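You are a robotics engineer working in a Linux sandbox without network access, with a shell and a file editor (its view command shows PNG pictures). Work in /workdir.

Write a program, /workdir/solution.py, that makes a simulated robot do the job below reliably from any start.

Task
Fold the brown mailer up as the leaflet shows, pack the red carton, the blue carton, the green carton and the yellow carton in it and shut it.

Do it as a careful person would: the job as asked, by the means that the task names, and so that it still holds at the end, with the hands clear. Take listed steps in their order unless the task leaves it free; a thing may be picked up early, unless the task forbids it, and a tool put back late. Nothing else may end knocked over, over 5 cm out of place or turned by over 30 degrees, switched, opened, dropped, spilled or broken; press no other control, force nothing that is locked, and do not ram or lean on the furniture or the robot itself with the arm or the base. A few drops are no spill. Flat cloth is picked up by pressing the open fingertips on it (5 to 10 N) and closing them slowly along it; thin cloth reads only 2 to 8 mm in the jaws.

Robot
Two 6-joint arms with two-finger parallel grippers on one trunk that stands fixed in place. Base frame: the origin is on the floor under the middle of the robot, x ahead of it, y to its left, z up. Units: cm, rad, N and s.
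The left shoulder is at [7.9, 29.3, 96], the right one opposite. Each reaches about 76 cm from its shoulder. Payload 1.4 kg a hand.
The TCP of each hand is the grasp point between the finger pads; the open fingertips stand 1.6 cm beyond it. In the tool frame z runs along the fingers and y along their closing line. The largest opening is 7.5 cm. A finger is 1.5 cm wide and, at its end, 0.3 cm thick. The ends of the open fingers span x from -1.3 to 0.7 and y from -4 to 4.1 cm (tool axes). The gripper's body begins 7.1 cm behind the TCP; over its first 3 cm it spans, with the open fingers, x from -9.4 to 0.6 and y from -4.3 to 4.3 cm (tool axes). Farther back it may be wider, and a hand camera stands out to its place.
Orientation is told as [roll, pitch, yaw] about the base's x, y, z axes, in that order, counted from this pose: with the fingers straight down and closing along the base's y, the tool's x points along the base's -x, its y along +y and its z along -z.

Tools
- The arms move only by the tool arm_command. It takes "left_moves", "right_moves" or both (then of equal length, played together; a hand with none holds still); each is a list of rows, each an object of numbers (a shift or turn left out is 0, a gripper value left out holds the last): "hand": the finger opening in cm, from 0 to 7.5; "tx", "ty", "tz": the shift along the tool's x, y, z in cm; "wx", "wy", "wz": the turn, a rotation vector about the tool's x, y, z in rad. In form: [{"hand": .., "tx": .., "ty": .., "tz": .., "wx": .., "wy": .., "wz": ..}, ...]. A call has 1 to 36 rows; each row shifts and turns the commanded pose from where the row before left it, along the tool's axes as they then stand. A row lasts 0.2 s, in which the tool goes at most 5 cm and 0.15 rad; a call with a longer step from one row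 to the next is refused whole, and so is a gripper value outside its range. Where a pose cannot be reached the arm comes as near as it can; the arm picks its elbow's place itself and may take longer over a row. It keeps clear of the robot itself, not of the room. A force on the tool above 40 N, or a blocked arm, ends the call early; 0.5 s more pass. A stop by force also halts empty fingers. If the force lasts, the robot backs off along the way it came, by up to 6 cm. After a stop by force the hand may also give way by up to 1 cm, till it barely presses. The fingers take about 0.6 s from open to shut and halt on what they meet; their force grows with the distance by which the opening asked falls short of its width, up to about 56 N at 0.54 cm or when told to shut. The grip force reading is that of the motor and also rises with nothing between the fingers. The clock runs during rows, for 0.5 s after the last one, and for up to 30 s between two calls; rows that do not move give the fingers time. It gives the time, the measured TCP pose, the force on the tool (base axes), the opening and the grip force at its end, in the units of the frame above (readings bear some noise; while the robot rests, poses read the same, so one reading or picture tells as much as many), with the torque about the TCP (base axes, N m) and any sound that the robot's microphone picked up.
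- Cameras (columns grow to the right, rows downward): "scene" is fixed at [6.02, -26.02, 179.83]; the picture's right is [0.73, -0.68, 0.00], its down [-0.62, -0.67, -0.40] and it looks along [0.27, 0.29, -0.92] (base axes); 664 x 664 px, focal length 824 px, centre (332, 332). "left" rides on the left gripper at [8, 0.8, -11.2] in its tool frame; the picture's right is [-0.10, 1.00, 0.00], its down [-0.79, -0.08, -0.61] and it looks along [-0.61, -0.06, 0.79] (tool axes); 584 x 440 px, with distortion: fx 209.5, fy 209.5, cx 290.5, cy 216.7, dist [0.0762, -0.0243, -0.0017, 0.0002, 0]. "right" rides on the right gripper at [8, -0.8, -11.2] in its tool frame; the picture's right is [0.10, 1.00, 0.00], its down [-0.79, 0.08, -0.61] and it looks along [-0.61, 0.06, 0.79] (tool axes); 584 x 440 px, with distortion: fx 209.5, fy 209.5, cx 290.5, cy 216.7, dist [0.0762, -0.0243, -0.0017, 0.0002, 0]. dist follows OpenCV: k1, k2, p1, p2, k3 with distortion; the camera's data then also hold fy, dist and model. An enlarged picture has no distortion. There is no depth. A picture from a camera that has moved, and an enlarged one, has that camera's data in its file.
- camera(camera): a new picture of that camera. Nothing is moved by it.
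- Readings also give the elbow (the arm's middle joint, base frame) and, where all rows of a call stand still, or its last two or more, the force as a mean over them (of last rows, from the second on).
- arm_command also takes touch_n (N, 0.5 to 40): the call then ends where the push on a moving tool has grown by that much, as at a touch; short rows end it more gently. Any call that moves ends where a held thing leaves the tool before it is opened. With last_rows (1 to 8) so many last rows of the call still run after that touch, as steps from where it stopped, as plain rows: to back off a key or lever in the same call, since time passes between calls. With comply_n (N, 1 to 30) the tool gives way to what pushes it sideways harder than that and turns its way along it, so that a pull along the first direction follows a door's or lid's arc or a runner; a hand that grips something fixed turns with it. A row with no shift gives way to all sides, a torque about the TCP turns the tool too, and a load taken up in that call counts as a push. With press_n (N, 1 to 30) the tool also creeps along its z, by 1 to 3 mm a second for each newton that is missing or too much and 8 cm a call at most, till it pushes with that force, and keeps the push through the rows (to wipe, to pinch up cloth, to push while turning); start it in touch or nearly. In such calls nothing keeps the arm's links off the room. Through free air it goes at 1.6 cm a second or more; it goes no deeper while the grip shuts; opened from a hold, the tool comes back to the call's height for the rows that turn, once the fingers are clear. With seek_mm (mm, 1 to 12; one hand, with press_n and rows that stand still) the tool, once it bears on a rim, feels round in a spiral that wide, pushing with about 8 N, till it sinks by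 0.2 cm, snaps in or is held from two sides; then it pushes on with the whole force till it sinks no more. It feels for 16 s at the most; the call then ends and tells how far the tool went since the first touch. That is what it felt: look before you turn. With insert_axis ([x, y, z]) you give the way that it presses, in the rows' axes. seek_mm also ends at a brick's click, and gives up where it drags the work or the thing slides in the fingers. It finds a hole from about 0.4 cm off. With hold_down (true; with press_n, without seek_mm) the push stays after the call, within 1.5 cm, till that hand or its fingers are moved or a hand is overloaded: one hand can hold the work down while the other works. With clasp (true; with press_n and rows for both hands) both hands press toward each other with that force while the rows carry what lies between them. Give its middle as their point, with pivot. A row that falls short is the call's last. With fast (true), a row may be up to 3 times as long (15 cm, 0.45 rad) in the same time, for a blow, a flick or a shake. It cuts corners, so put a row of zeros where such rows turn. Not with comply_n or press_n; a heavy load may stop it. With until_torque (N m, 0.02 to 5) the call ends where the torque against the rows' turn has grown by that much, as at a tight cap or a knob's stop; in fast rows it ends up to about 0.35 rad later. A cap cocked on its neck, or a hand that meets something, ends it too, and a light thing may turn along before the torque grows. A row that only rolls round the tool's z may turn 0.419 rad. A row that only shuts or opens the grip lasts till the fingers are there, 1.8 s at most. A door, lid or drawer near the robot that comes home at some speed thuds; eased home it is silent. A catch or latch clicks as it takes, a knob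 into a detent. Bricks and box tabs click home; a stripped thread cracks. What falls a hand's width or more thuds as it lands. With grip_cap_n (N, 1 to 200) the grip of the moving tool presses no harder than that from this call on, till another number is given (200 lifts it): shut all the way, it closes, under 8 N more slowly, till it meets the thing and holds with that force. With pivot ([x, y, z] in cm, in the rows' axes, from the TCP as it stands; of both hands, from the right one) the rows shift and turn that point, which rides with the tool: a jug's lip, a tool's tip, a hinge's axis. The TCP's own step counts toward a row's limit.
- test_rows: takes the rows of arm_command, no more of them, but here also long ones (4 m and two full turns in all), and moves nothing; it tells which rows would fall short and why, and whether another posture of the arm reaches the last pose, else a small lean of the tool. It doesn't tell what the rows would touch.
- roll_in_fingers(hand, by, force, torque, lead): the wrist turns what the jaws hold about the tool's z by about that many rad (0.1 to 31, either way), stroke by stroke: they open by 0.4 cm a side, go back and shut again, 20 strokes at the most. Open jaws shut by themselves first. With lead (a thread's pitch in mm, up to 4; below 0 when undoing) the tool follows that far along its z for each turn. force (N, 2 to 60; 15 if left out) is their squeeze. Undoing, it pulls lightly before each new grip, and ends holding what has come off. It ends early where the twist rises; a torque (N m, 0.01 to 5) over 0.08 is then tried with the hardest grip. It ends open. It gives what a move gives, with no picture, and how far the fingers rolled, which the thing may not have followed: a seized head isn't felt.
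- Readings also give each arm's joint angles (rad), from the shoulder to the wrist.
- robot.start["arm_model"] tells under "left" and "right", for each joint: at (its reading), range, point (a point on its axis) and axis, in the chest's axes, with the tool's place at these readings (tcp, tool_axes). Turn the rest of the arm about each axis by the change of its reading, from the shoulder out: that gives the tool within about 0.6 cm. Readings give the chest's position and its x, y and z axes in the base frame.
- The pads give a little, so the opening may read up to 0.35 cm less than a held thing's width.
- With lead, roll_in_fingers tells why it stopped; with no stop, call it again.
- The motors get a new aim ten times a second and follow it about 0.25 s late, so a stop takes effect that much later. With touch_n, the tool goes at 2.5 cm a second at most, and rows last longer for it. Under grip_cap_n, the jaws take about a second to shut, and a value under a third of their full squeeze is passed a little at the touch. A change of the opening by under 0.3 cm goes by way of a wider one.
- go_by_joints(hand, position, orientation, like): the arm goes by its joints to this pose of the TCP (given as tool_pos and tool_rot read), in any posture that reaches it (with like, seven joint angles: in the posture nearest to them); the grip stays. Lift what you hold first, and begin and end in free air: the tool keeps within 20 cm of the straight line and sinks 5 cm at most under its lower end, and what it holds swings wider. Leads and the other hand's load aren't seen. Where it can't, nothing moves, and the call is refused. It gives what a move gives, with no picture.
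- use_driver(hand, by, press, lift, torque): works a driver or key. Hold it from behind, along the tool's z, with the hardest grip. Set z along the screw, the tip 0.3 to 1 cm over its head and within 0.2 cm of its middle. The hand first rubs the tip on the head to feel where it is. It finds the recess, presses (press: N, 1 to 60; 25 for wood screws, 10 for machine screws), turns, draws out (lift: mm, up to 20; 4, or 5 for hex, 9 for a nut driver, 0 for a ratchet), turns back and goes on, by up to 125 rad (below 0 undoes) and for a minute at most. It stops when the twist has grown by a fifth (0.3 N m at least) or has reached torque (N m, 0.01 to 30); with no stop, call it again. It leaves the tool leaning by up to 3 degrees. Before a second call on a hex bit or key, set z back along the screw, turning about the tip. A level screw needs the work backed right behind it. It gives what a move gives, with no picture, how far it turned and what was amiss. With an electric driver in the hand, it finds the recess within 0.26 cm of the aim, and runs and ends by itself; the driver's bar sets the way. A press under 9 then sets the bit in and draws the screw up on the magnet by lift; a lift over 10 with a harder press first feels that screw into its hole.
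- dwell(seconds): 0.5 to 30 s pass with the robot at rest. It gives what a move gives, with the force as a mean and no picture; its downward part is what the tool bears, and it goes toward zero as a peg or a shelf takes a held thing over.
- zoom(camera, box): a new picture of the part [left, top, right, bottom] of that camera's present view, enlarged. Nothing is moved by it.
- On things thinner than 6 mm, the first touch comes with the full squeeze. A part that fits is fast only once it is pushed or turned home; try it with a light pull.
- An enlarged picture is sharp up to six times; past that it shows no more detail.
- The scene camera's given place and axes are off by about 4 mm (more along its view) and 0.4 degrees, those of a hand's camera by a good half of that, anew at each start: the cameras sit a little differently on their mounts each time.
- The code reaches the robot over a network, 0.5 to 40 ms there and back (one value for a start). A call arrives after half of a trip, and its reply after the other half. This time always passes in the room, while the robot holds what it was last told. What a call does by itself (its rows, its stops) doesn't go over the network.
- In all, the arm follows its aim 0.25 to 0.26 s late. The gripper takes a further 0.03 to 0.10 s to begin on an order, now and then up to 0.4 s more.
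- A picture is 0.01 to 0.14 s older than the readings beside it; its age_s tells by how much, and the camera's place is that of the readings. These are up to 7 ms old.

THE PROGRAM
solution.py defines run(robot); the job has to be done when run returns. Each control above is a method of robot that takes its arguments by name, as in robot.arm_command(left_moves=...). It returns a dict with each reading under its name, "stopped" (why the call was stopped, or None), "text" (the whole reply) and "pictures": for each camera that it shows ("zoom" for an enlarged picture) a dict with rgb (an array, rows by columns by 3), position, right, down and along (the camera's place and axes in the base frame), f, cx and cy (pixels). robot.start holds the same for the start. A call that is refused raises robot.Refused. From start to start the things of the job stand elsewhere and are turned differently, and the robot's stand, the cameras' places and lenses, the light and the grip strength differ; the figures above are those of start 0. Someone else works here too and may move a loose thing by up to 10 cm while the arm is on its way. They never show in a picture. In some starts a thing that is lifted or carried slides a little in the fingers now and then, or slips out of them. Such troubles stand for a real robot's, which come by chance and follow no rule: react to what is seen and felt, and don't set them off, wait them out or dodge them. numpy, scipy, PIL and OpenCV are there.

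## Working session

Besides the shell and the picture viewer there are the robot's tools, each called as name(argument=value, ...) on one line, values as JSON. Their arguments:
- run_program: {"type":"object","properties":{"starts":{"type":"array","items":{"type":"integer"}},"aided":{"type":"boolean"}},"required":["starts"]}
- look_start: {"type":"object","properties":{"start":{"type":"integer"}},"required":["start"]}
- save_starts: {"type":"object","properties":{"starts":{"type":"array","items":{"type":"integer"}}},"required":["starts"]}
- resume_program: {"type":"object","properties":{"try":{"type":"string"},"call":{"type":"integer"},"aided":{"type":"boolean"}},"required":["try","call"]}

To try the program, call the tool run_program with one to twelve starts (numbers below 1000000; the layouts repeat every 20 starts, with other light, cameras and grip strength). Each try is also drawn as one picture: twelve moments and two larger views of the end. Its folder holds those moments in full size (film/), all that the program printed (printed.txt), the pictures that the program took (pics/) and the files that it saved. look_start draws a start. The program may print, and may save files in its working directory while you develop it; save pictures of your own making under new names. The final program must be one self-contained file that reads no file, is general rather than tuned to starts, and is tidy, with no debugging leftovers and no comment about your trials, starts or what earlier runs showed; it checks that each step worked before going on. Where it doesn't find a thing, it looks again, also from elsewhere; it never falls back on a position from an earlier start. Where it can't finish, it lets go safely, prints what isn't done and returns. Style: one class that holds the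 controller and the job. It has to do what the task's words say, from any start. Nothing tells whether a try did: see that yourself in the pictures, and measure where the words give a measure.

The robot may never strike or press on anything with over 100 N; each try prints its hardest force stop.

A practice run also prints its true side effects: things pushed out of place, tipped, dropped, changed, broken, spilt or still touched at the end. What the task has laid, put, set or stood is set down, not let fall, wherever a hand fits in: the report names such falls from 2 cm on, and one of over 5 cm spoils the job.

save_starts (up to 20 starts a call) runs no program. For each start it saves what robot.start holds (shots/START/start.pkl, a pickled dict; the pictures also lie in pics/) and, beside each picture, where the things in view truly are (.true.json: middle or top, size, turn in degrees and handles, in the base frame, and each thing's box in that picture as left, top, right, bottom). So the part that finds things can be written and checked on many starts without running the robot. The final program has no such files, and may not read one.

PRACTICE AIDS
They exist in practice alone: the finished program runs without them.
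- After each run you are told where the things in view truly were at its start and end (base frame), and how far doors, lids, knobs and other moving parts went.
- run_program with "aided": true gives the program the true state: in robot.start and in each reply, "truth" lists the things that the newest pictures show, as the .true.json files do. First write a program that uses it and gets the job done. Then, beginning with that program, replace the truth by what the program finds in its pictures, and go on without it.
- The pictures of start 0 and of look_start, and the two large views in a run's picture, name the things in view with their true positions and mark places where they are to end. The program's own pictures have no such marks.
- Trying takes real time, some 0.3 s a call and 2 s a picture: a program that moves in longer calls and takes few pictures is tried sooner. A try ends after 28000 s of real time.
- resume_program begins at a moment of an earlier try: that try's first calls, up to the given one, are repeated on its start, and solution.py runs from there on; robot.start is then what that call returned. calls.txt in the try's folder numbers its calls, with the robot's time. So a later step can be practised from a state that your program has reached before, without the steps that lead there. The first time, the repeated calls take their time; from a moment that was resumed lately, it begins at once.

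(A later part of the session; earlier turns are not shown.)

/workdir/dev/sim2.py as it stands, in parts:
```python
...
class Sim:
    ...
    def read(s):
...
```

```bash
cd /workdir && for n in 16 17 7; do echo "#### $n"; awk '/lifting the back/{f=1} /folding the back/{exit} f' runs/076_start$n/log.txt | grep -v -E "pry_ear|press_down" | awk '/look.*be=/{g=1} g' | cut -c1-170 | head -48; done
```

```text
#### 16
  look 91 33.6,-13.1,15.0 [B=-0] [Lbe=11] | err -0.0,-0.0,-0.0
93 112 approach l @7.0,13.1,6.0 e-0.5,0.4,0.0 F-2,2,1 w3.95  box 33.6,-13.1,15.0/0
94 114 lift_back l @7.0,12.1,1.3 e-0.2,0.2,0.1 F-2,2,2 w3.95  box 33.6,-13.1,15.0/0
95 117 lift_back l @7.0,9.2,1.4 e0.2,-0.0,-0.0 F4,-1,2 w0.22  box 33.6,-13.2,15.0/0 Lbe=58
96 118 pinch l @7.0,9.2,1.4 e0.2,-0.0,-0.0 F3,-2,2 w0.22  box 33.6,-13.2,16.0/0
97 120 withdraw r @6.5,5.0,0.3 e-0.1,0.0,0.0 F3,0,7 w0.00  box 33.6,-13.2,16.0/0
98 121 withdraw r @6.5,5.0,3.8 e0.2,-0.0,-0.1 F3,-0,-2 w0.00  box 34.2,-13.7,19.0/3 Lid=3
99 123 withdraw r @-6.2,23.2,14.0 e0.1,-0.1,-0.0 F-3,-5,0 w7.46  box 34.2,-13.7,19.0/3
100 131 lift_back l @4.6,9.2,2.4 e-0.1,-1.0,0.5 F-1,1,2 w0.22  box 33.5,-14.6,20.0/3 F=3 B=39 Lid=0
101 132 lift_back l @5.9,9.2,2.3 e0.4,-0.3,0.4 F-2,3,1 w0.20  box 35.3,-13.9,23.0/2 B=30 Lbe=55
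  look 102 35.3,-14.1,23.0 | err 0.3,-0.2,0.0
104 137 carry l @6.0,9.9,2.3 e0.2,-0.3,0.2 F-2,-1,3 w0.24  box 36.9,-1.6,1.0/1
105 138 withdraw l @6.0,9.9,2.3 e0.1,-0.3,0.1 F-3,0,1 w4.01  box 36.1,-1.7,3.0/0 B=17 Lbe=35
106 140 withdraw l @4.3,13.6,7.9 e0.3,0.2,-0.1 F4,-1,-2 w4.01  box 36.1,-1.7,3.0/0
107 141 withdraw l @0.0,24.0,14.0 e0.7,0.2,-0.0 F-3,-0,0 w7.50  box 36.1,-1.7,3.0/0
  look 108 36.1,-1.8,2.8 [B=16] [Lbe=32] | err 0.0,-0.1,-0.2 Lbe-2
111 143 withdraw r @-1.2,24.0,14.0 e0.0,0.3,-0.2 F1,1,-2 w7.46  box 36.1,-1.7,3.0/0
112 145 approach r @3.5,5.0,3.8 e-0.6,0.1,-0.1 F-1,0,2 w0.00  box 36.1,-1.7,3.0/0
114 150 approach l @7.0,13.1,6.0 e-0.5,0.1,0.3 F-3,0,0 w3.98  box 36.1,-1.7,3.0/0
115 151 lift_back l @7.0,12.1,1.3 e-0.2,0.0,0.2 F-1,1,2 w3.98  box 36.1,-1.7,3.0/0
  !! stopped in row 11 (right hand): the force on the tool passed its limit at 40 N ; the commanded pose is now the measured one
116 154 lift_back l @6.8,9.3,1.3 e0.0,0.0,0.0 F-7,1,-0 w0.20  box 35.7,-2.2,10.0/1 B=10 Lbe=61
lifting the back wall: stopped in row 11 (right hand): the force on the tool passed its limit at 40 N (the readings are from after the stop); the commanded pose is now th
117 155 withdraw l @7.1,8.8,1.7 e-0.0,0.1,-0.2 F1,0,-2 w1.04  box 35.8,-2.3,10.0/0 B=14 Lbe=58
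118 159 withdraw l @1.2,24.0,14.0 e0.3,-0.3,-0.2 F3,1,-0 w7.48  box 35.8,-2.3,10.0/0 B=16 Lbe=34
120 161 withdraw r @3.5,5.0,3.8 e-0.1,0.3,-0.6 F-0,-0,-2 w0.00  box 35.7,-2.3,10.0/0
121 163 withdraw r @-1.2,24.0,14.0 e-0.1,0.2,-0.5 F2,1,-0 w7.47  box 35.7,-2.3,10.0/0
  look 123 35.7,-2.4,10.2 [B=16] [Lbe=32] | err -0.0,-0.1,0.2 Lbe-2
126 167 approach r @3.5,5.0,3.8 e-0.5,0.1,0.1 F-0,1,1 w0.00  box 35.7,-2.3,10.0/0
128 172 approach l @7.0,13.1,6.0 e-0.4,0.2,0.0 F-3,1,1 w4.04  box 35.7,-2.3,10.0/0
129 173 lift_back l @7.0,12.1,1.3 e-0.3,0.0,0.1 F-0,-1,2 w4.04  box 35.7,-2.3,10.0/0
130 176 lift_back l @7.0,9.2,1.4 e-0.2,0.2,-0.2 F-3,-3,-0 w0.23  box 35.3,-2.8,17.0/0 B=10 Lbe=60
131 177 pinch l @7.0,9.2,1.4 e-0.2,0.2,-0.2 F-4,-3,0 w0.23  box 35.2,-2.8,17.0/0
132 179 withdraw r @3.5,5.0,0.3 e-0.1,-0.0,0.1 F5,-1,7 w0.00  box 35.4,-2.8,18.0/0
133 180 withdraw r @3.5,5.0,3.8 e0.2,-0.0,-0.3 F-1,0,-2 w0.00  box 36.5,-3.2,22.0/4
134 182 withdraw r @-4.3,23.6,14.0 e-0.1,0.0,-0.1 F4,1,-0 w7.50  box 36.6,-3.2,22.0/4
136 191 lift_back l @4.6,9.3,2.4 e-0.2,-1.0,0.7 F-1,-0,6 w0.19  box 40.1,-4.5,42.0/6 B=69 Lid=-2 Lfe=6 Lbe=32 Lo=6 Lw=-4
137 192 lift_back l @5.9,9.3,2.3 e0.7,-0.2,0.4 F-3,1,0 w0.19  box 38.6,-3.6,29.0/0 B=44 Lfe=1 Lbe=49 Lo=1 Lw=-2
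  look 138 38.5,-3.8,28.9 | err 0.3,-0.2,-0.1
140 195 carry l @6.7,9.4,2.3 e0.8,-0.5,0.4 F-2,-0,3 w0.19  box 37.4,-1.7,1.0/0
141 196 withdraw l @6.7,9.4,2.3 e0.2,-0.2,0.2 F-2,-1,2 w4.00  box 37.0,-1.6,0.0/0 B=33 Lbe=35
142 197 withdraw l @5.8,13.4,7.9 e0.1,-0.0,-0.3 F2,-1,-2 w4.00  box 37.0,-1.6,0.0/0
143 199 withdraw l @0.0,24.0,14.0 e0.4,0.1,-0.1 F1,-1,-2 w7.49  box 37.0,-1.6,0.0/0
  look 144 36.9,-1.6,0.2 [B=32] [Lbe=33] | err -0.1,-0.0,0.2
#### 17
  look 251 29.6,-1.6,6.8 [B=-0] [Lbe=17] | err -0.1,0.0,-0.2
253 199 approach l @7.0,13.1,6.0 e-0.5,0.3,0.1 F-2,1,1 w4.01  box 29.7,-1.6,7.0/0
254 201 lift_back l @7.0,12.1,1.3 e-0.2,0.2,-0.0 F-0,1,1 w4.01  box 29.7,-1.6,7.0/0
255 203 lift_back l @7.0,9.2,1.4 e0.5,-0.0,-0.1 F3,2,4 w0.24  box 29.7,-1.6,8.0/0 Lbe=58
256 205 pinch l @7.0,9.2,1.4 e0.5,-0.0,-0.1 F2,1,4 w0.24  box 29.7,-1.6,8.0/0
257 206 withdraw r @6.6,5.0,0.3 e-0.3,0.2,0.1 F1,1,8 w0.01  box 29.7,-1.6,8.0/0
258 208 withdraw r @6.5,5.0,3.8 e0.1,0.1,-0.2 F1,-0,-1 w0.01  box 30.3,-2.2,11.0/3
259 210 withdraw r @-1.5,24.0,14.0 e-0.0,0.2,-0.1 F3,1,-2 w7.49  box 30.3,-2.2,12.0/3 Lid=3
260 216 lift_back l @4.6,9.2,2.4 e-0.0,-0.5,0.3 F-0,0,-0 w0.20  box 28.5,-2.6,12.0/2 B=25 Lid=0 Lbe=60
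261 218 lift_back l @5.9,9.2,2.3 e-0.8,-0.1,-0.0 F-2,0,5 w0.20  box 29.4,-2.5,14.0/0 B=29 Lbe=56
  look 262 29.2,-2.6,13.7 | err -0.2,-0.1,-1.3
264 220 carry l @7.6,9.4,2.3 e-0.0,-0.4,0.4 F-3,-1,3 w0.20  box 33.8,-0.3,3.0/2
265 222 withdraw l @7.6,9.4,2.3 e-0.1,-0.2,0.2 F-3,1,2 w4.02  box 32.8,-1.0,6.0/0 B=10 Lbe=33
266 223 withdraw l @5.9,13.1,7.9 e0.2,-0.0,-0.1 F3,-1,-1 w4.02  box 32.8,-1.0,6.0/0
267 224 withdraw l @0.0,24.0,14.0 e0.7,-0.1,-0.2 F-4,-0,0 w7.50  box 32.8,-1.0,6.0/0
  look 268 32.7,-1.0,5.6 [B=8] [Lbe=31] | err -0.1,-0.0,-0.4 Lbe-2
271 228 approach r @3.5,5.0,3.8 e-0.6,0.3,0.2 F-0,0,1 w0.00  box 32.8,-1.0,6.0/0
273 232 approach l @7.0,13.1,6.0 e-0.5,0.1,0.1 F-2,2,0 w4.00  box 32.8,-1.0,6.0/0
274 234 lift_back l @7.0,12.1,1.3 e-0.5,0.3,0.5 F-2,9,20 w3.98  box 32.8,-1.0,6.0/0
275 237 lift_back l @7.0,9.2,1.4 e-0.2,0.1,-0.1 F-1,-2,2 w0.26  box 32.4,-1.3,10.0/0 B=4 Lbe=60
276 238 pinch l @7.0,9.2,1.4 e-0.3,0.1,-0.1 F-3,-2,3 w0.24  box 32.4,-1.3,10.0/0
277 240 withdraw r @3.5,5.0,0.3 e-0.3,0.2,0.1 F3,-0,8 w0.00  box 32.3,-1.3,10.0/0
278 241 withdraw r @3.5,5.0,3.8 e0.0,0.2,-0.1 F-0,-0,-3 w0.00  box 33.3,-1.7,14.0/6 B=8
279 243 withdraw r @-2.3,23.9,14.0 e-0.1,0.1,-0.3 F3,1,-1 w7.49  box 33.4,-1.7,14.0/6
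280 250 lift_back l @4.6,9.2,2.4 e-0.4,-0.5,0.2 F-0,1,5 w0.21  box 34.8,-2.9,25.0/0 B=59 Lbe=43
281 252 lift_back l @5.9,9.3,2.3 e0.8,-0.2,0.3 F-3,1,1 w0.21  box 35.3,-2.1,19.0/1 B=38 Lbe=53
  look 282 35.8,-2.4,19.5 | err 0.9,-0.3,0.5
  GUARD 282 pose
284 254 carry l @5.4,9.9,2.3 e0.4,-0.2,0.1 F-3,0,2 w0.21  box 31.8,0.9,0.0/0
285 255 withdraw l @5.4,9.9,2.3 e-0.1,-0.5,0.3 F-1,-0,4 w3.98  box 31.2,0.9,1.0/0 B=28 Lbe=38
286 257 withdraw l @4.2,13.8,7.9 e0.3,0.0,-0.1 F0,-1,-2 w4.01  box 31.2,0.9,1.0/0 Lbe=35
287 258 withdraw l @0.0,24.0,14.0 e0.6,0.1,-0.2 F-2,-2,-1 w7.45  box 31.2,0.9,1.0/0
  look 288 31.1,0.8,0.6 [B=25] [Lbe=32] | err -0.1,-0.1,-0.4 B-2? Lbe-3
#### 7
  look 106 33.9,-9.4,-13.0 [B=-0] [Lbe=13] | err -0.0,0.0,0.0 Lbe-2
108 130 approach l @7.0,13.1,6.0 e0.6,-0.1,0.0 F-5,0,0 w3.99  box 33.9,-9.4,-13.0/0
109 131 lift_back l @7.0,12.1,1.3 e-0.0,-0.0,0.1 F-0,1,2 w3.99  box 33.9,-9.4,-13.0/0
110 134 lift_back l @7.0,9.2,1.4 e0.4,0.2,0.1 F-9,2,4 w0.22  box 33.9,-9.4,-13.0/0 Lbe=59
111 135 pinch l @7.0,9.2,1.4 e0.4,0.2,0.1 F-6,2,4 w0.22  box 33.9,-9.4,-13.0/0
112 137 withdraw r @6.5,5.0,0.3 e-0.1,0.2,0.1 F0,1,8 w0.01  box 33.9,-9.4,-13.0/0
113 138 withdraw r @6.5,5.0,3.8 e0.0,0.1,-0.2 F0,0,-2 w0.01  box 34.0,-9.9,-11.0/2
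114 140 withdraw r @5.4,23.4,14.0 e0.3,0.2,-0.3 F-3,-0,-0 w7.50  box 33.9,-9.9,-11.0/2 Lid=2
116 149 lift_back l @4.6,9.2,2.4 e-0.3,-0.9,0.5 F-1,1,13 w0.23  box 34.2,-11.5,-4.0/0 B=62 Lbe=49
117 150 lift_back l @5.9,9.2,2.3 e0.5,-0.2,0.4 F-3,1,2 w0.23  box 34.3,-10.4,-9.0/0 B=33 Lbe=58
  look 118 34.4,-10.4,-8.7 | err 0.1,-0.1,0.3
120 154 carry l @5.9,9.7,2.3 e-0.1,-0.5,0.3 F2,-2,-1 w0.23  box 32.3,-1.7,0.0/0
121 156 withdraw l @5.9,9.7,2.3 e-0.0,-0.3,0.2 F2,-1,-4 w4.00  box 32.2,-1.7,0.0/0 B=30 Lbe=33
122 157 withdraw l @3.5,13.4,7.7 e0.3,-0.1,-0.1 F3,-1,-1 w4.00  box 32.2,-1.7,0.0/0
123 158 withdraw l @0.0,24.0,14.0 e1.1,0.1,-0.2 F-2,-0,1 w7.47  box 32.2,-1.7,0.0/0
  look 124 32.2,-1.7,0.1 [B=29] [Lbe=31] | err -0.0,-0.0,0.1 Lbe-2
```

```bash
cd /workdir && cat > /tmp/lb.py <<'E'
import glob,re
for f in sorted(glob.glob('/workdir/runs/07[3-6]_*/log.txt')):
    L=open(f).read().split('\n')
    for i,l in enumerate(L):
        if re.match(r'\d+ \d+ lift_back . @4\.',l):
            k=max(x for x in range(i) if ' pinch ' in L[x])
            rest=next(re.search(r'\[B=(-?\d+)',m)[1] for m in L[i:] if '[B=' in m)
            c=lambda l:' '.join(l.split()[5:])
            print(f.split('/')[-2][:3]+'_'+f.split('/')[-2][9:],l.split()[3],'|',c(L[k]),'|',re.search(r'box \S+',L[i-1])[0][4:],'|',c(l),'| rest',rest)
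E
python3 /tmp/lb.py | cut -c1-200
```

```text
074_1 l | e0.3,0.1,-0.0 F1,0,6 w0.24 box 37.9,5.2,9.0/0 | 38.7,4.5,14.0/3 | e-0.4,-0.5,0.1 F-1,0,4 w0.21 box 40.2,3.6,25.0/0 B=62 Lid=0 Lbe=45 | rest 29
074_13 l | e0.9,0.3,0.1 F1,-1,7 w0.34 box 29.3,9.2,-30.0/0 | 28.9,8.7,-26.0/3 | e-0.1,-0.5,0.3 F-0,-0,6 w0.24 box 25.6,14.0,-45.0/0 B=19 Lid=-0 Lbe=68 | rest 3
074_13 l | e0.6,0.1,-0.1 F-5,-2,5 w0.23 box 30.7,6.2,-18.0/4 | 30.8,5.6,-14.0/7 | e-0.5,-0.9,0.3 F-2,-0,4 w0.21 box 31.5,3.3,-1.0/0 B=61 Lid=0 Lbe=42 | rest 29
074_3 r | e0.5,-0.0,-0.1 F3,-2,0 w0.20 box 33.4,13.7,0.0/0 | 33.8,14.3,-4.0/3 | e-0.2,-0.6,0.3 F-1,-0,4 w0.22 box 34.5,15.5,-13.0/1 B=62 Lid=0 Rbe=48 | rest 29
074_4 r | e0.4,0.2,-0.0 F2,-1,3 w0.22 box 30.6,5.4,21.0/0 | 30.9,6.3,17.0/3 | e-0.4,-0.6,0.2 F-0,-0,4 w0.19 box 31.4,7.9,6.0/0 B=61 Lid=0 Rbe=45 | rest 29
074_5 l | e0.7,0.1,-0.1 F-4,-3,3 w0.24 box 28.3,12.2,-18.0/0 | 28.3,11.7,-14.0/4 | e-0.6,-1.3,0.5 F-2,0,7 w0.21 box 29.4,8.5,1.0/0 B=60 Lid=0 Lbe=39 | rest 29
074_6 r | e0.5,0.0,0.1 F4,1,3 w0.23 box 32.4,2.1,-10.0/0 | 32.9,2.8,-14.0/3 | e0.1,-0.7,0.7 F1,-1,-1 w0.22 box 32.1,3.6,-15.0/1 B=40 Lid=0 | rest 16
074_6 r | e0.7,0.0,-0.1 F4,1,4 w0.22 box 31.4,0.9,-3.0/17 | 31.9,1.6,-7.0/20 | e0.2,-0.5,0.6 F-0,-0,-1 w0.25 box 31.0,2.4,-11.0/1 B=41 Lid=0 Rbe=54 | rest 17
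074_6 r | e0.6,0.1,-0.0 F4,1,5 w0.21 box 31.3,0.9,-2.0/17 | 32.0,1.6,-6.0/20 | e0.3,-0.3,0.6 F-1,-1,-1 w0.22 box 31.3,2.2,-11.0/1 B=42 Lid=0 Rbe=54 | rest 17
074_6 r | e0.6,0.0,-0.0 F5,2,5 w0.27 box 31.6,0.6,-2.0/18 | 32.3,1.4,-6.0/21 | e0.1,-0.5,0.6 F-0,-1,-2 w0.22 box 31.7,2.3,-12.0/1 B=46 Lid=0 Rbe=52 | rest 20
074_6 r | e0.6,0.1,0.0 F5,-0,6 w0.25 box 32.3,0.9,-1.0/20 | 33.0,1.6,-6.0/23 | e-0.3,-0.5,0.6 F-2,-0,4 w0.22 box 33.7,3.0,-17.0/0 B=61 Lid=0 Rbe=44 | rest 28
074_8 r | e0.5,0.0,-0.0 F3,0,2 w0.24 box 29.9,8.0,-10.0/0 | 30.4,8.6,-14.0/3 | e0.1,-0.6,0.5 F-1,2,2 w0.19 box 28.7,9.0,-13.0/3 B=22 Lid=0 Rbe=62 | rest 10
074_8 r | e0.3,0.2,0.3 F4,2,5 w0.25 box 33.1,5.2,-4.0/9 | 34.0,6.1,-9.0/13 | e-0.3,-0.5,0.2 F-1,-0,5 w0.20 box 35.1,7.1,-19.0/1 B=62 Lid=0 Rbe=46 | rest 29
074_9 l | e0.1,-0.0,0.2 F1,1,6 w0.24 box 35.5,0.7,13.0/0 | 36.3,0.0,18.0/3 | e-0.3,-0.4,0.1 F-0,0,3 w0.19 box 37.7,-0.4,27.0/1 B=62 Lid=0 Lbe=47 | rest 29
076_0 l | e0.3,0.1,-0.1 F-1,-1,5 w0.25 box 23.4,1.5,-21.0/0 | 23.4,0.9,-17.0/3 | e-0.4,-0.1,-0.0 F-1,-0,2 w0.19 box 23.5,-0.5,-4.0/0 B=33 Lid=0 Lbe=44 | rest 13
076_0 l | e-0.2,0.2,-0.4 F-1,-3,1 w0.24 box 29.7,0.3,-8.0/0 | 30.5,0.0,-4.0/5 | e-0.3,-0.8,0.5 F-1,-0,5 w0.19 box 33.6,-2.9,19.0/2 B=68 Lid=0 Lbe=30 Lo=2 | rest 31
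076_10 r | e0.4,-0.0,-0.1 F2,-2,0 w0.26 box 41.6,9.4,-25.0/0 | 42.2,9.8,-29.0/3 | e-0.4,-0.4,0.2 F0,1,2 w0.19 box 43.0,10.3,-35.0/2 B=62 Lid=1 Rbe=50 | rest 29
076_11 l | e0.5,0.1,-0.1 F4,1,3 w0.20 box 43.8,0.8,14.0/0 | 44.3,0.1,18.0/3 | e-0.3,-0.7,0.5 F-1,-0,5 w0.21 box 45.5,-1.1,28.0/1 B=61 Lid=0 Lbe=46 | rest 29
076_12 r | e0.4,-0.1,0.0 F2,1,3 w0.22 box 27.7,10.7,-14.0/0 | 28.3,11.3,-18.0/3 | e-0.1,-0.8,0.3 F1,-3,0 w0.22 box 25.6,11.8,-14.0/3 B=13 Lid=0 Rbe=67 | rest 9
076_12 r | e-0.2,0.2,-0.3 F-1,-3,1 w0.25 box 33.2,3.8,-7.0/0 | 33.8,4.5,-11.0/2 | e-0.2,-0.8,0.5 F0,-1,4 w0.22 box 37.0,5.9,-29.0/3 B=67 Lid=0 Rfe=2 Rbe=36 Ro=3 | rest 31
076_14 l | e0.5,0.1,-0.1 F-0,1,4 w0.23 box 33.5,0.2,7.0/0 | 34.0,-0.4,11.0/3 | e-0.3,-0.5,0.3 F1,-0,4 w0.22 box 35.3,-1.4,23.0/0 B=61 Lid=0 Lbe=45 | rest 28
076_15 r | e0.5,-0.1,-0.1 F2,-0,2 w0.23 box 32.4,8.0,-15.0/0 | 33.0,8.6,-19.0/3 | e0.1,-0.9,0.5 F-1,2,1 w0.19 box 31.6,9.3,-17.0/2 B=32 Lid=0 Rbe=62 | rest 11
076_15 r | e-0.1,0.2,-0.2 F-3,-3,0 w0.21 box 35.7,1.4,-9.0/0 | 36.9,1.9,-13.0/4 | e-0.1,-1.0,0.8 F-2,-0,6 w0.22 box 39.9,3.8,-31.0/3 B=66 Rfe=3 Rbe=33 Ro=3 | rest 31
076_16 l | e0.2,-0.0,-0.0 F3,-2,2 w0.22 box 33.6,-13.2,16.0/0 | 34.2,-13.7,19.0/3 | e-0.1,-1.0,0.5 F-1,1,2 w0.22 box 33.5,-14.6,20.0/3 F=3 B=39 Lid=0 | rest 16
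076_16 l | e-0.2,0.2,-0.2 F-4,-3,0 w0.23 box 35.2,-2.8,17.0/0 | 36.6,-3.2,22.0/4 | e-0.2,-1.0,0.7 F-1,-0,6 w0.19 box 40.1,-4.5,42.0/6 B=69 Lid=-2 Lfe=6 Lbe=32 Lo=6 Lw=-4 | rest 32
076_17 l | e0.5,-0.0,-0.1 F2,1,4 w0.24 box 29.7,-1.6,8.0/0 | 30.3,-2.2,12.0/3 | e-0.0,-0.5,0.3 F-0,0,-0 w0.20 box 28.5,-2.6,12.0/2 B=25 Lid=0 Lbe=60 | rest 8
076_17 l | e-0.3,0.1,-0.1 F-3,-2,3 w0.24 box 32.4,-1.3,10.0/0 | 33.4,-1.7,14.0/6 | e-0.4,-0.5,0.2 F-0,1,5 w0.21 box 34.8,-2.9,25.0/0 B=59 Lbe=43 | rest 25
076_18 r | e0.5,0.0,-0.2 F0,-0,5 w0.25 box 33.4,-9.3,-9.0/0 | 34.0,-8.7,-13.0/3 | e-0.5,-0.6,0.2 F0,1,3 w0.23 box 33.5,-7.8,-18.0/0 B=51 Lid=0 Rbe=52 | rest 23
076_19 r | e0.6,0.1,-0.1 F-1,-1,7 w0.25 box 29.7,-9.1,5.0/0 | 30.1,-8.3,1.0/3 | e-0.5,-0.6,0.3 F-1,-0,6 w0.20 box 29.8,-7.1,-7.0/0 B=49 Lid=0 Rbe=48 | rest 22
076_19 r | e0.2,-0.3,-0.0 F-3,-4,2 w0.61 box 31.5,-2.7,-4.0/0 | 32.6,-2.3,-13.0/7 | e-0.2,-0.9,0.6 F-1,0,5 w0.20 box 35.5,-0.2,-31.0/6 B=67 Lid=-3 Rfe=5 Rbe=34 Ro=6 Rw=-5 | rest 31
076_2 r | e0.5,0.0,0.0 F3,0,3 w0.23 box 39.9,1.3,-11.0/0 | 40.3,2.0,-15.0/4 | e-0.4,-0.9,0.5 F-1,-1,5 w0.21 box 41.7,3.4,-26.0/1 B=61 Lid=0 Rbe=45 | rest 29
076_7 l | e0.4,0.2,0.1 F-6,2,4 w0.22 box 33.9,-9.4,-13.0/0 | 33.9,-9.9,-11.0/2 | e-0.3,-0.9,0.5 F-1,1,13 w0.23 box 34.2,-11.5,-4.0/0 B=62 Lbe=49 | rest 29
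```

```bash
cd /workdir && awk '/folding the back/{f=1} f' runs/076_start14/log.txt | head -22 | cut -c1-150; echo; awk '/folding the left wing/{f=1} f' runs/076_start2/log.txt | grep -v withdraw | head -24 | cut -c1-150; echo;  awk '/folding the front/{f=1} /MARK 4/{exit} f' runs/076_start11/log.txt | grep -E "crease|look" | cut -c1-150
```

```text
-- folding the back
118 153 approach r @-0.0,16.8,3.8 e-0.6,0.2,0.2 F1,0,1 w0.00  box 36.2,0.8,0.0/0
119 156 press_down r @-0.0,16.8,0.3 e-0.4,0.1,-0.0 F-0,2,30 w0.00  box 36.2,0.8,0.0/0
  look 120 36.2,0.9,-0.2 | err -0.0,0.1,-0.2
122 159 approach l @22.1,13.0,4.7 e-0.6,0.0,0.0 F-5,-1,1 w0.01  box 36.2,0.8,0.0/0
123 160 fold_back l @22.1,5.8,4.7 e-0.2,-0.2,0.1 F-5,1,2 w0.01  box 36.2,0.8,0.0/0
124 164 fold_back l @7.1,5.8,17.1 e-0.0,0.0,-0.1 F5,0,-0 w0.01  box 36.2,0.8,0.0/0 B=25
125 166 fold_back l @5.9,-2.0,11.2 e-0.2,0.0,0.3 F-6,4,-0 w0.01  box 36.2,0.8,0.0/0
126 169 fold_back l @2.3,-3.0,3.6 e-1.2,0.4,0.2 F-6,4,2 w0.01  box 36.2,0.8,0.0/0
127 171 crease l @2.3,-3.0,3.2 e-0.5,0.6,-0.4 F-5,2,1 w0.01  box 36.2,0.8,0.0/0
128 173 crease l @1.8,-3.0,2.5 e-0.5,0.9,-0.9 F4,-2,-1 w0.01  box 36.2,0.8,0.0/0
129 175 crease l @1.8,-3.0,2.5 e-0.2,0.2,-0.1 F-2,2,-1 w0.01  box 36.2,0.8,0.0/0
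130 177 crease l @1.8,-3.0,2.5 e-0.3,0.2,-0.1 F0,1,-2 w0.01  box 36.2,0.8,0.0/0
131 179 crease l @1.8,-3.0,2.5 e-0.3,0.2,-0.1 F0,-0,-1 w0.01  box 36.2,0.8,0.0/0
132 182 fold_back l @7.3,0.0,10.0 e-0.2,0.0,-0.3 F0,0,-2 w0.01  box 36.2,0.8,0.0/0
133 184 withdraw l @11.0,5.0,11.0 e0.1,0.1,0.1 F-6,1,-1 w0.01  box 36.2,0.8,0.0/0
134 186 withdraw l @-0.1,24.0,14.0 e-0.1,0.1,-0.2 F3,0,0 w7.50  box 36.2,0.8,0.0/0
  look 135 36.2,0.9,-0.1 [B=24] | err 0.0,0.1,-0.1 Rbe-7
  look 137 36.2,0.9,-0.1 | err -0.0,0.1,-0.1
139 190 approach l @22.5,13.0,3.2 e-0.2,-0.1,0.4 F-6,-1,2 w0.00  box 36.2,0.8,0.0/0
140 191 fold_back l @22.5,5.8,3.2 e-0.2,-0.0,0.2 F-6,0,2 w0.00  box 36.2,0.8,0.0/0
141 194 fold_back l @7.1,5.8,17.1 e0.4,0.1,-0.4 F5,0,-2 w0.00  box 36.2,0.8,0.0/3 Lid=8 Rfe=2 Ro=3

-- folding the left wing
  look 494 37.0,0.5,0.2 | err -0.2,-0.1,-0.8
497 762 approach r @-5.3,2.5,7.6 e-0.6,-0.0,-0.0 F-3,1,-0 w4.00  box 37.2,0.6,1.0/0
498 763 hold_front r @-5.3,2.5,3.6 e-0.4,0.0,-0.1 F0,0,2 w4.00  box 37.2,0.6,1.0/0
499 765 pinch r @-5.3,2.5,3.6 e-0.1,-0.1,-0.0 F-1,0,2 w0.27  box 37.0,0.5,0.0/0
500 765 carry r @-5.3,2.5,3.6 e-0.0,-0.1,-0.0 F-1,-1,0 w0.27  box 37.0,0.5,0.0/0
501 766 hold_front r @-5.3,2.5,3.6 e-0.0,0.0,-0.0 F2,-5,9 w0.27  box 37.0,0.5,0.0/0
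  look 502 36.8,0.5,-0.1 | err -0.2,0.0,-0.1
504 771 approach l @7.8,16.7,10.6 e-0.0,0.0,-0.0 F-4,-1,0 w0.01  box 37.0,0.5,0.0/0
505 772 curl l @7.8,10.8,9.6 e-0.4,0.4,-0.0 F4,8,2 w0.01  box 37.2,-0.2,-2.0/0 Lw=-4
506 773 curl l @5.9,10.8,9.6 e0.4,0.4,-0.0 F3,9,3 w0.01  box 37.2,-0.2,-2.0/0 Lw=8
507 774 curl l @5.1,10.8,9.6 e-0.4,0.0,-0.4 F3,2,-1 w1.63  box 37.2,-0.2,-2.0/0 Lw=16
508 776 curl l @4.6,10.6,9.6 e-0.5,0.1,-0.3 F4,3,-2 w2.70  box 37.2,-0.2,-2.0/0
509 777 curl l @4.2,10.1,9.7 e-0.4,-0.0,-0.3 F4,1,-4 w3.45  box 37.2,-0.2,-2.0/0 Lw=13
510 778 curl l @3.9,9.4,9.7 e-0.3,-0.2,-0.0 F5,2,-3 w4.06  box 37.2,-0.2,-2.0/0 Lw=10
511 784 curl l @4.8,4.8,9.6 e0.1,-0.2,0.2 F-3,1,3 w1.31  box 37.2,-0.2,-2.0/0 Lw=5
512 786 curl l @4.3,10.2,9.7 e-0.1,-0.0,0.0 F-3,-0,1 w3.31  box 37.2,-0.2,-2.0/0
  look 515 37.1,-0.1,-2.2 [Lw=4] | err -0.1,0.1,-0.2
517 796 approach l @7.7,16.7,10.7 e0.0,0.2,-0.1 F-4,-2,1 w0.01  box 37.2,-0.2,-2.0/0
518 797 curl l @7.7,10.8,9.7 e-0.8,0.0,-0.4 F4,2,-2 w0.01  box 37.2,-0.2,-2.0/0
519 798 curl l @5.8,10.8,9.7 e-0.3,-0.1,-0.2 F4,1,-1 w0.01  box 37.2,-0.2,-2.0/0
520 800 curl l @5.1,10.8,9.6 e-0.3,-0.2,-0.1 F5,2,-1 w1.58  box 37.2,-0.1,-2.0/2 F=88 Lw=18
521 801 curl l @4.6,10.6,9.6 e-0.2,-0.2,-0.2 F5,3,-1 w2.64  box 37.2,-0.1,-2.0/2 Lw=31
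522 802 curl l @4.2,10.1,9.6 e-0.5,-0.1,-0.2 F0,3,0 w3.44  box 37.1,-0.1,-2.0/4 F=91 Lw=48

  look 168 38.7,3.4,1.0 | err -0.0,0.1,-0.0
  look 173 38.9,3.3,0.5 | err 0.0,0.0,0.5
174 242 crease l @-1.9,-3.5,3.4 e-0.6,0.1,-0.0 F-7,2,10 w0.02  box 38.9,3.3,0.0/0 F=141 Lfe=-8 Rfe=-8
175 244 crease l @-2.0,-3.5,3.4 e-0.4,0.0,-0.1 F-4,-1,11 w0.02  box 38.9,3.3,0.0/0 Lfe=-13 Rfe=-13
176 246 crease l @-1.9,-3.5,3.3 e-0.3,-0.1,-0.2 F-4,-1,17 w0.02  box 38.9,3.3,0.0/0 F=147 Lfe=-22 Rfe=-22
177 248 crease l @-1.7,-3.5,3.1 e-0.5,0.0,-0.3 F-6,-3,25 w0.02  box 38.9,3.3,0.0/0 F=150 Lfe=-32 Rfe=-32
178 250 crease l @-1.6,-3.5,2.9 e-0.5,0.1,-0.4 F-6,-3,24 w0.02  box 38.9,3.3,0.0/0 F=155 Lfe=-49 Rfe=-49
179 252 crease l @-1.6,-3.5,2.9 e-0.2,-0.1,-0.5 F-3,-5,14 w0.02  box 38.9,3.3,0.0/0 F=160 Lfe=-69 Rfe=-69
180 254 crease l @-1.6,-3.5,2.9 e-0.2,-0.1,-0.5 F-2,-3,8 w0.02  box 38.9,3.3,0.0/0
181 256 crease l @-1.6,-3.5,2.9 e-0.2,0.0,-0.4 F-2,-0,4 w0.02  box 38.9,3.3,0.0/0 Lfe=-65 Rfe=-65
  look 185 38.8,3.4,0.5 [F=96] | err -0.1,0.1,0.5
```

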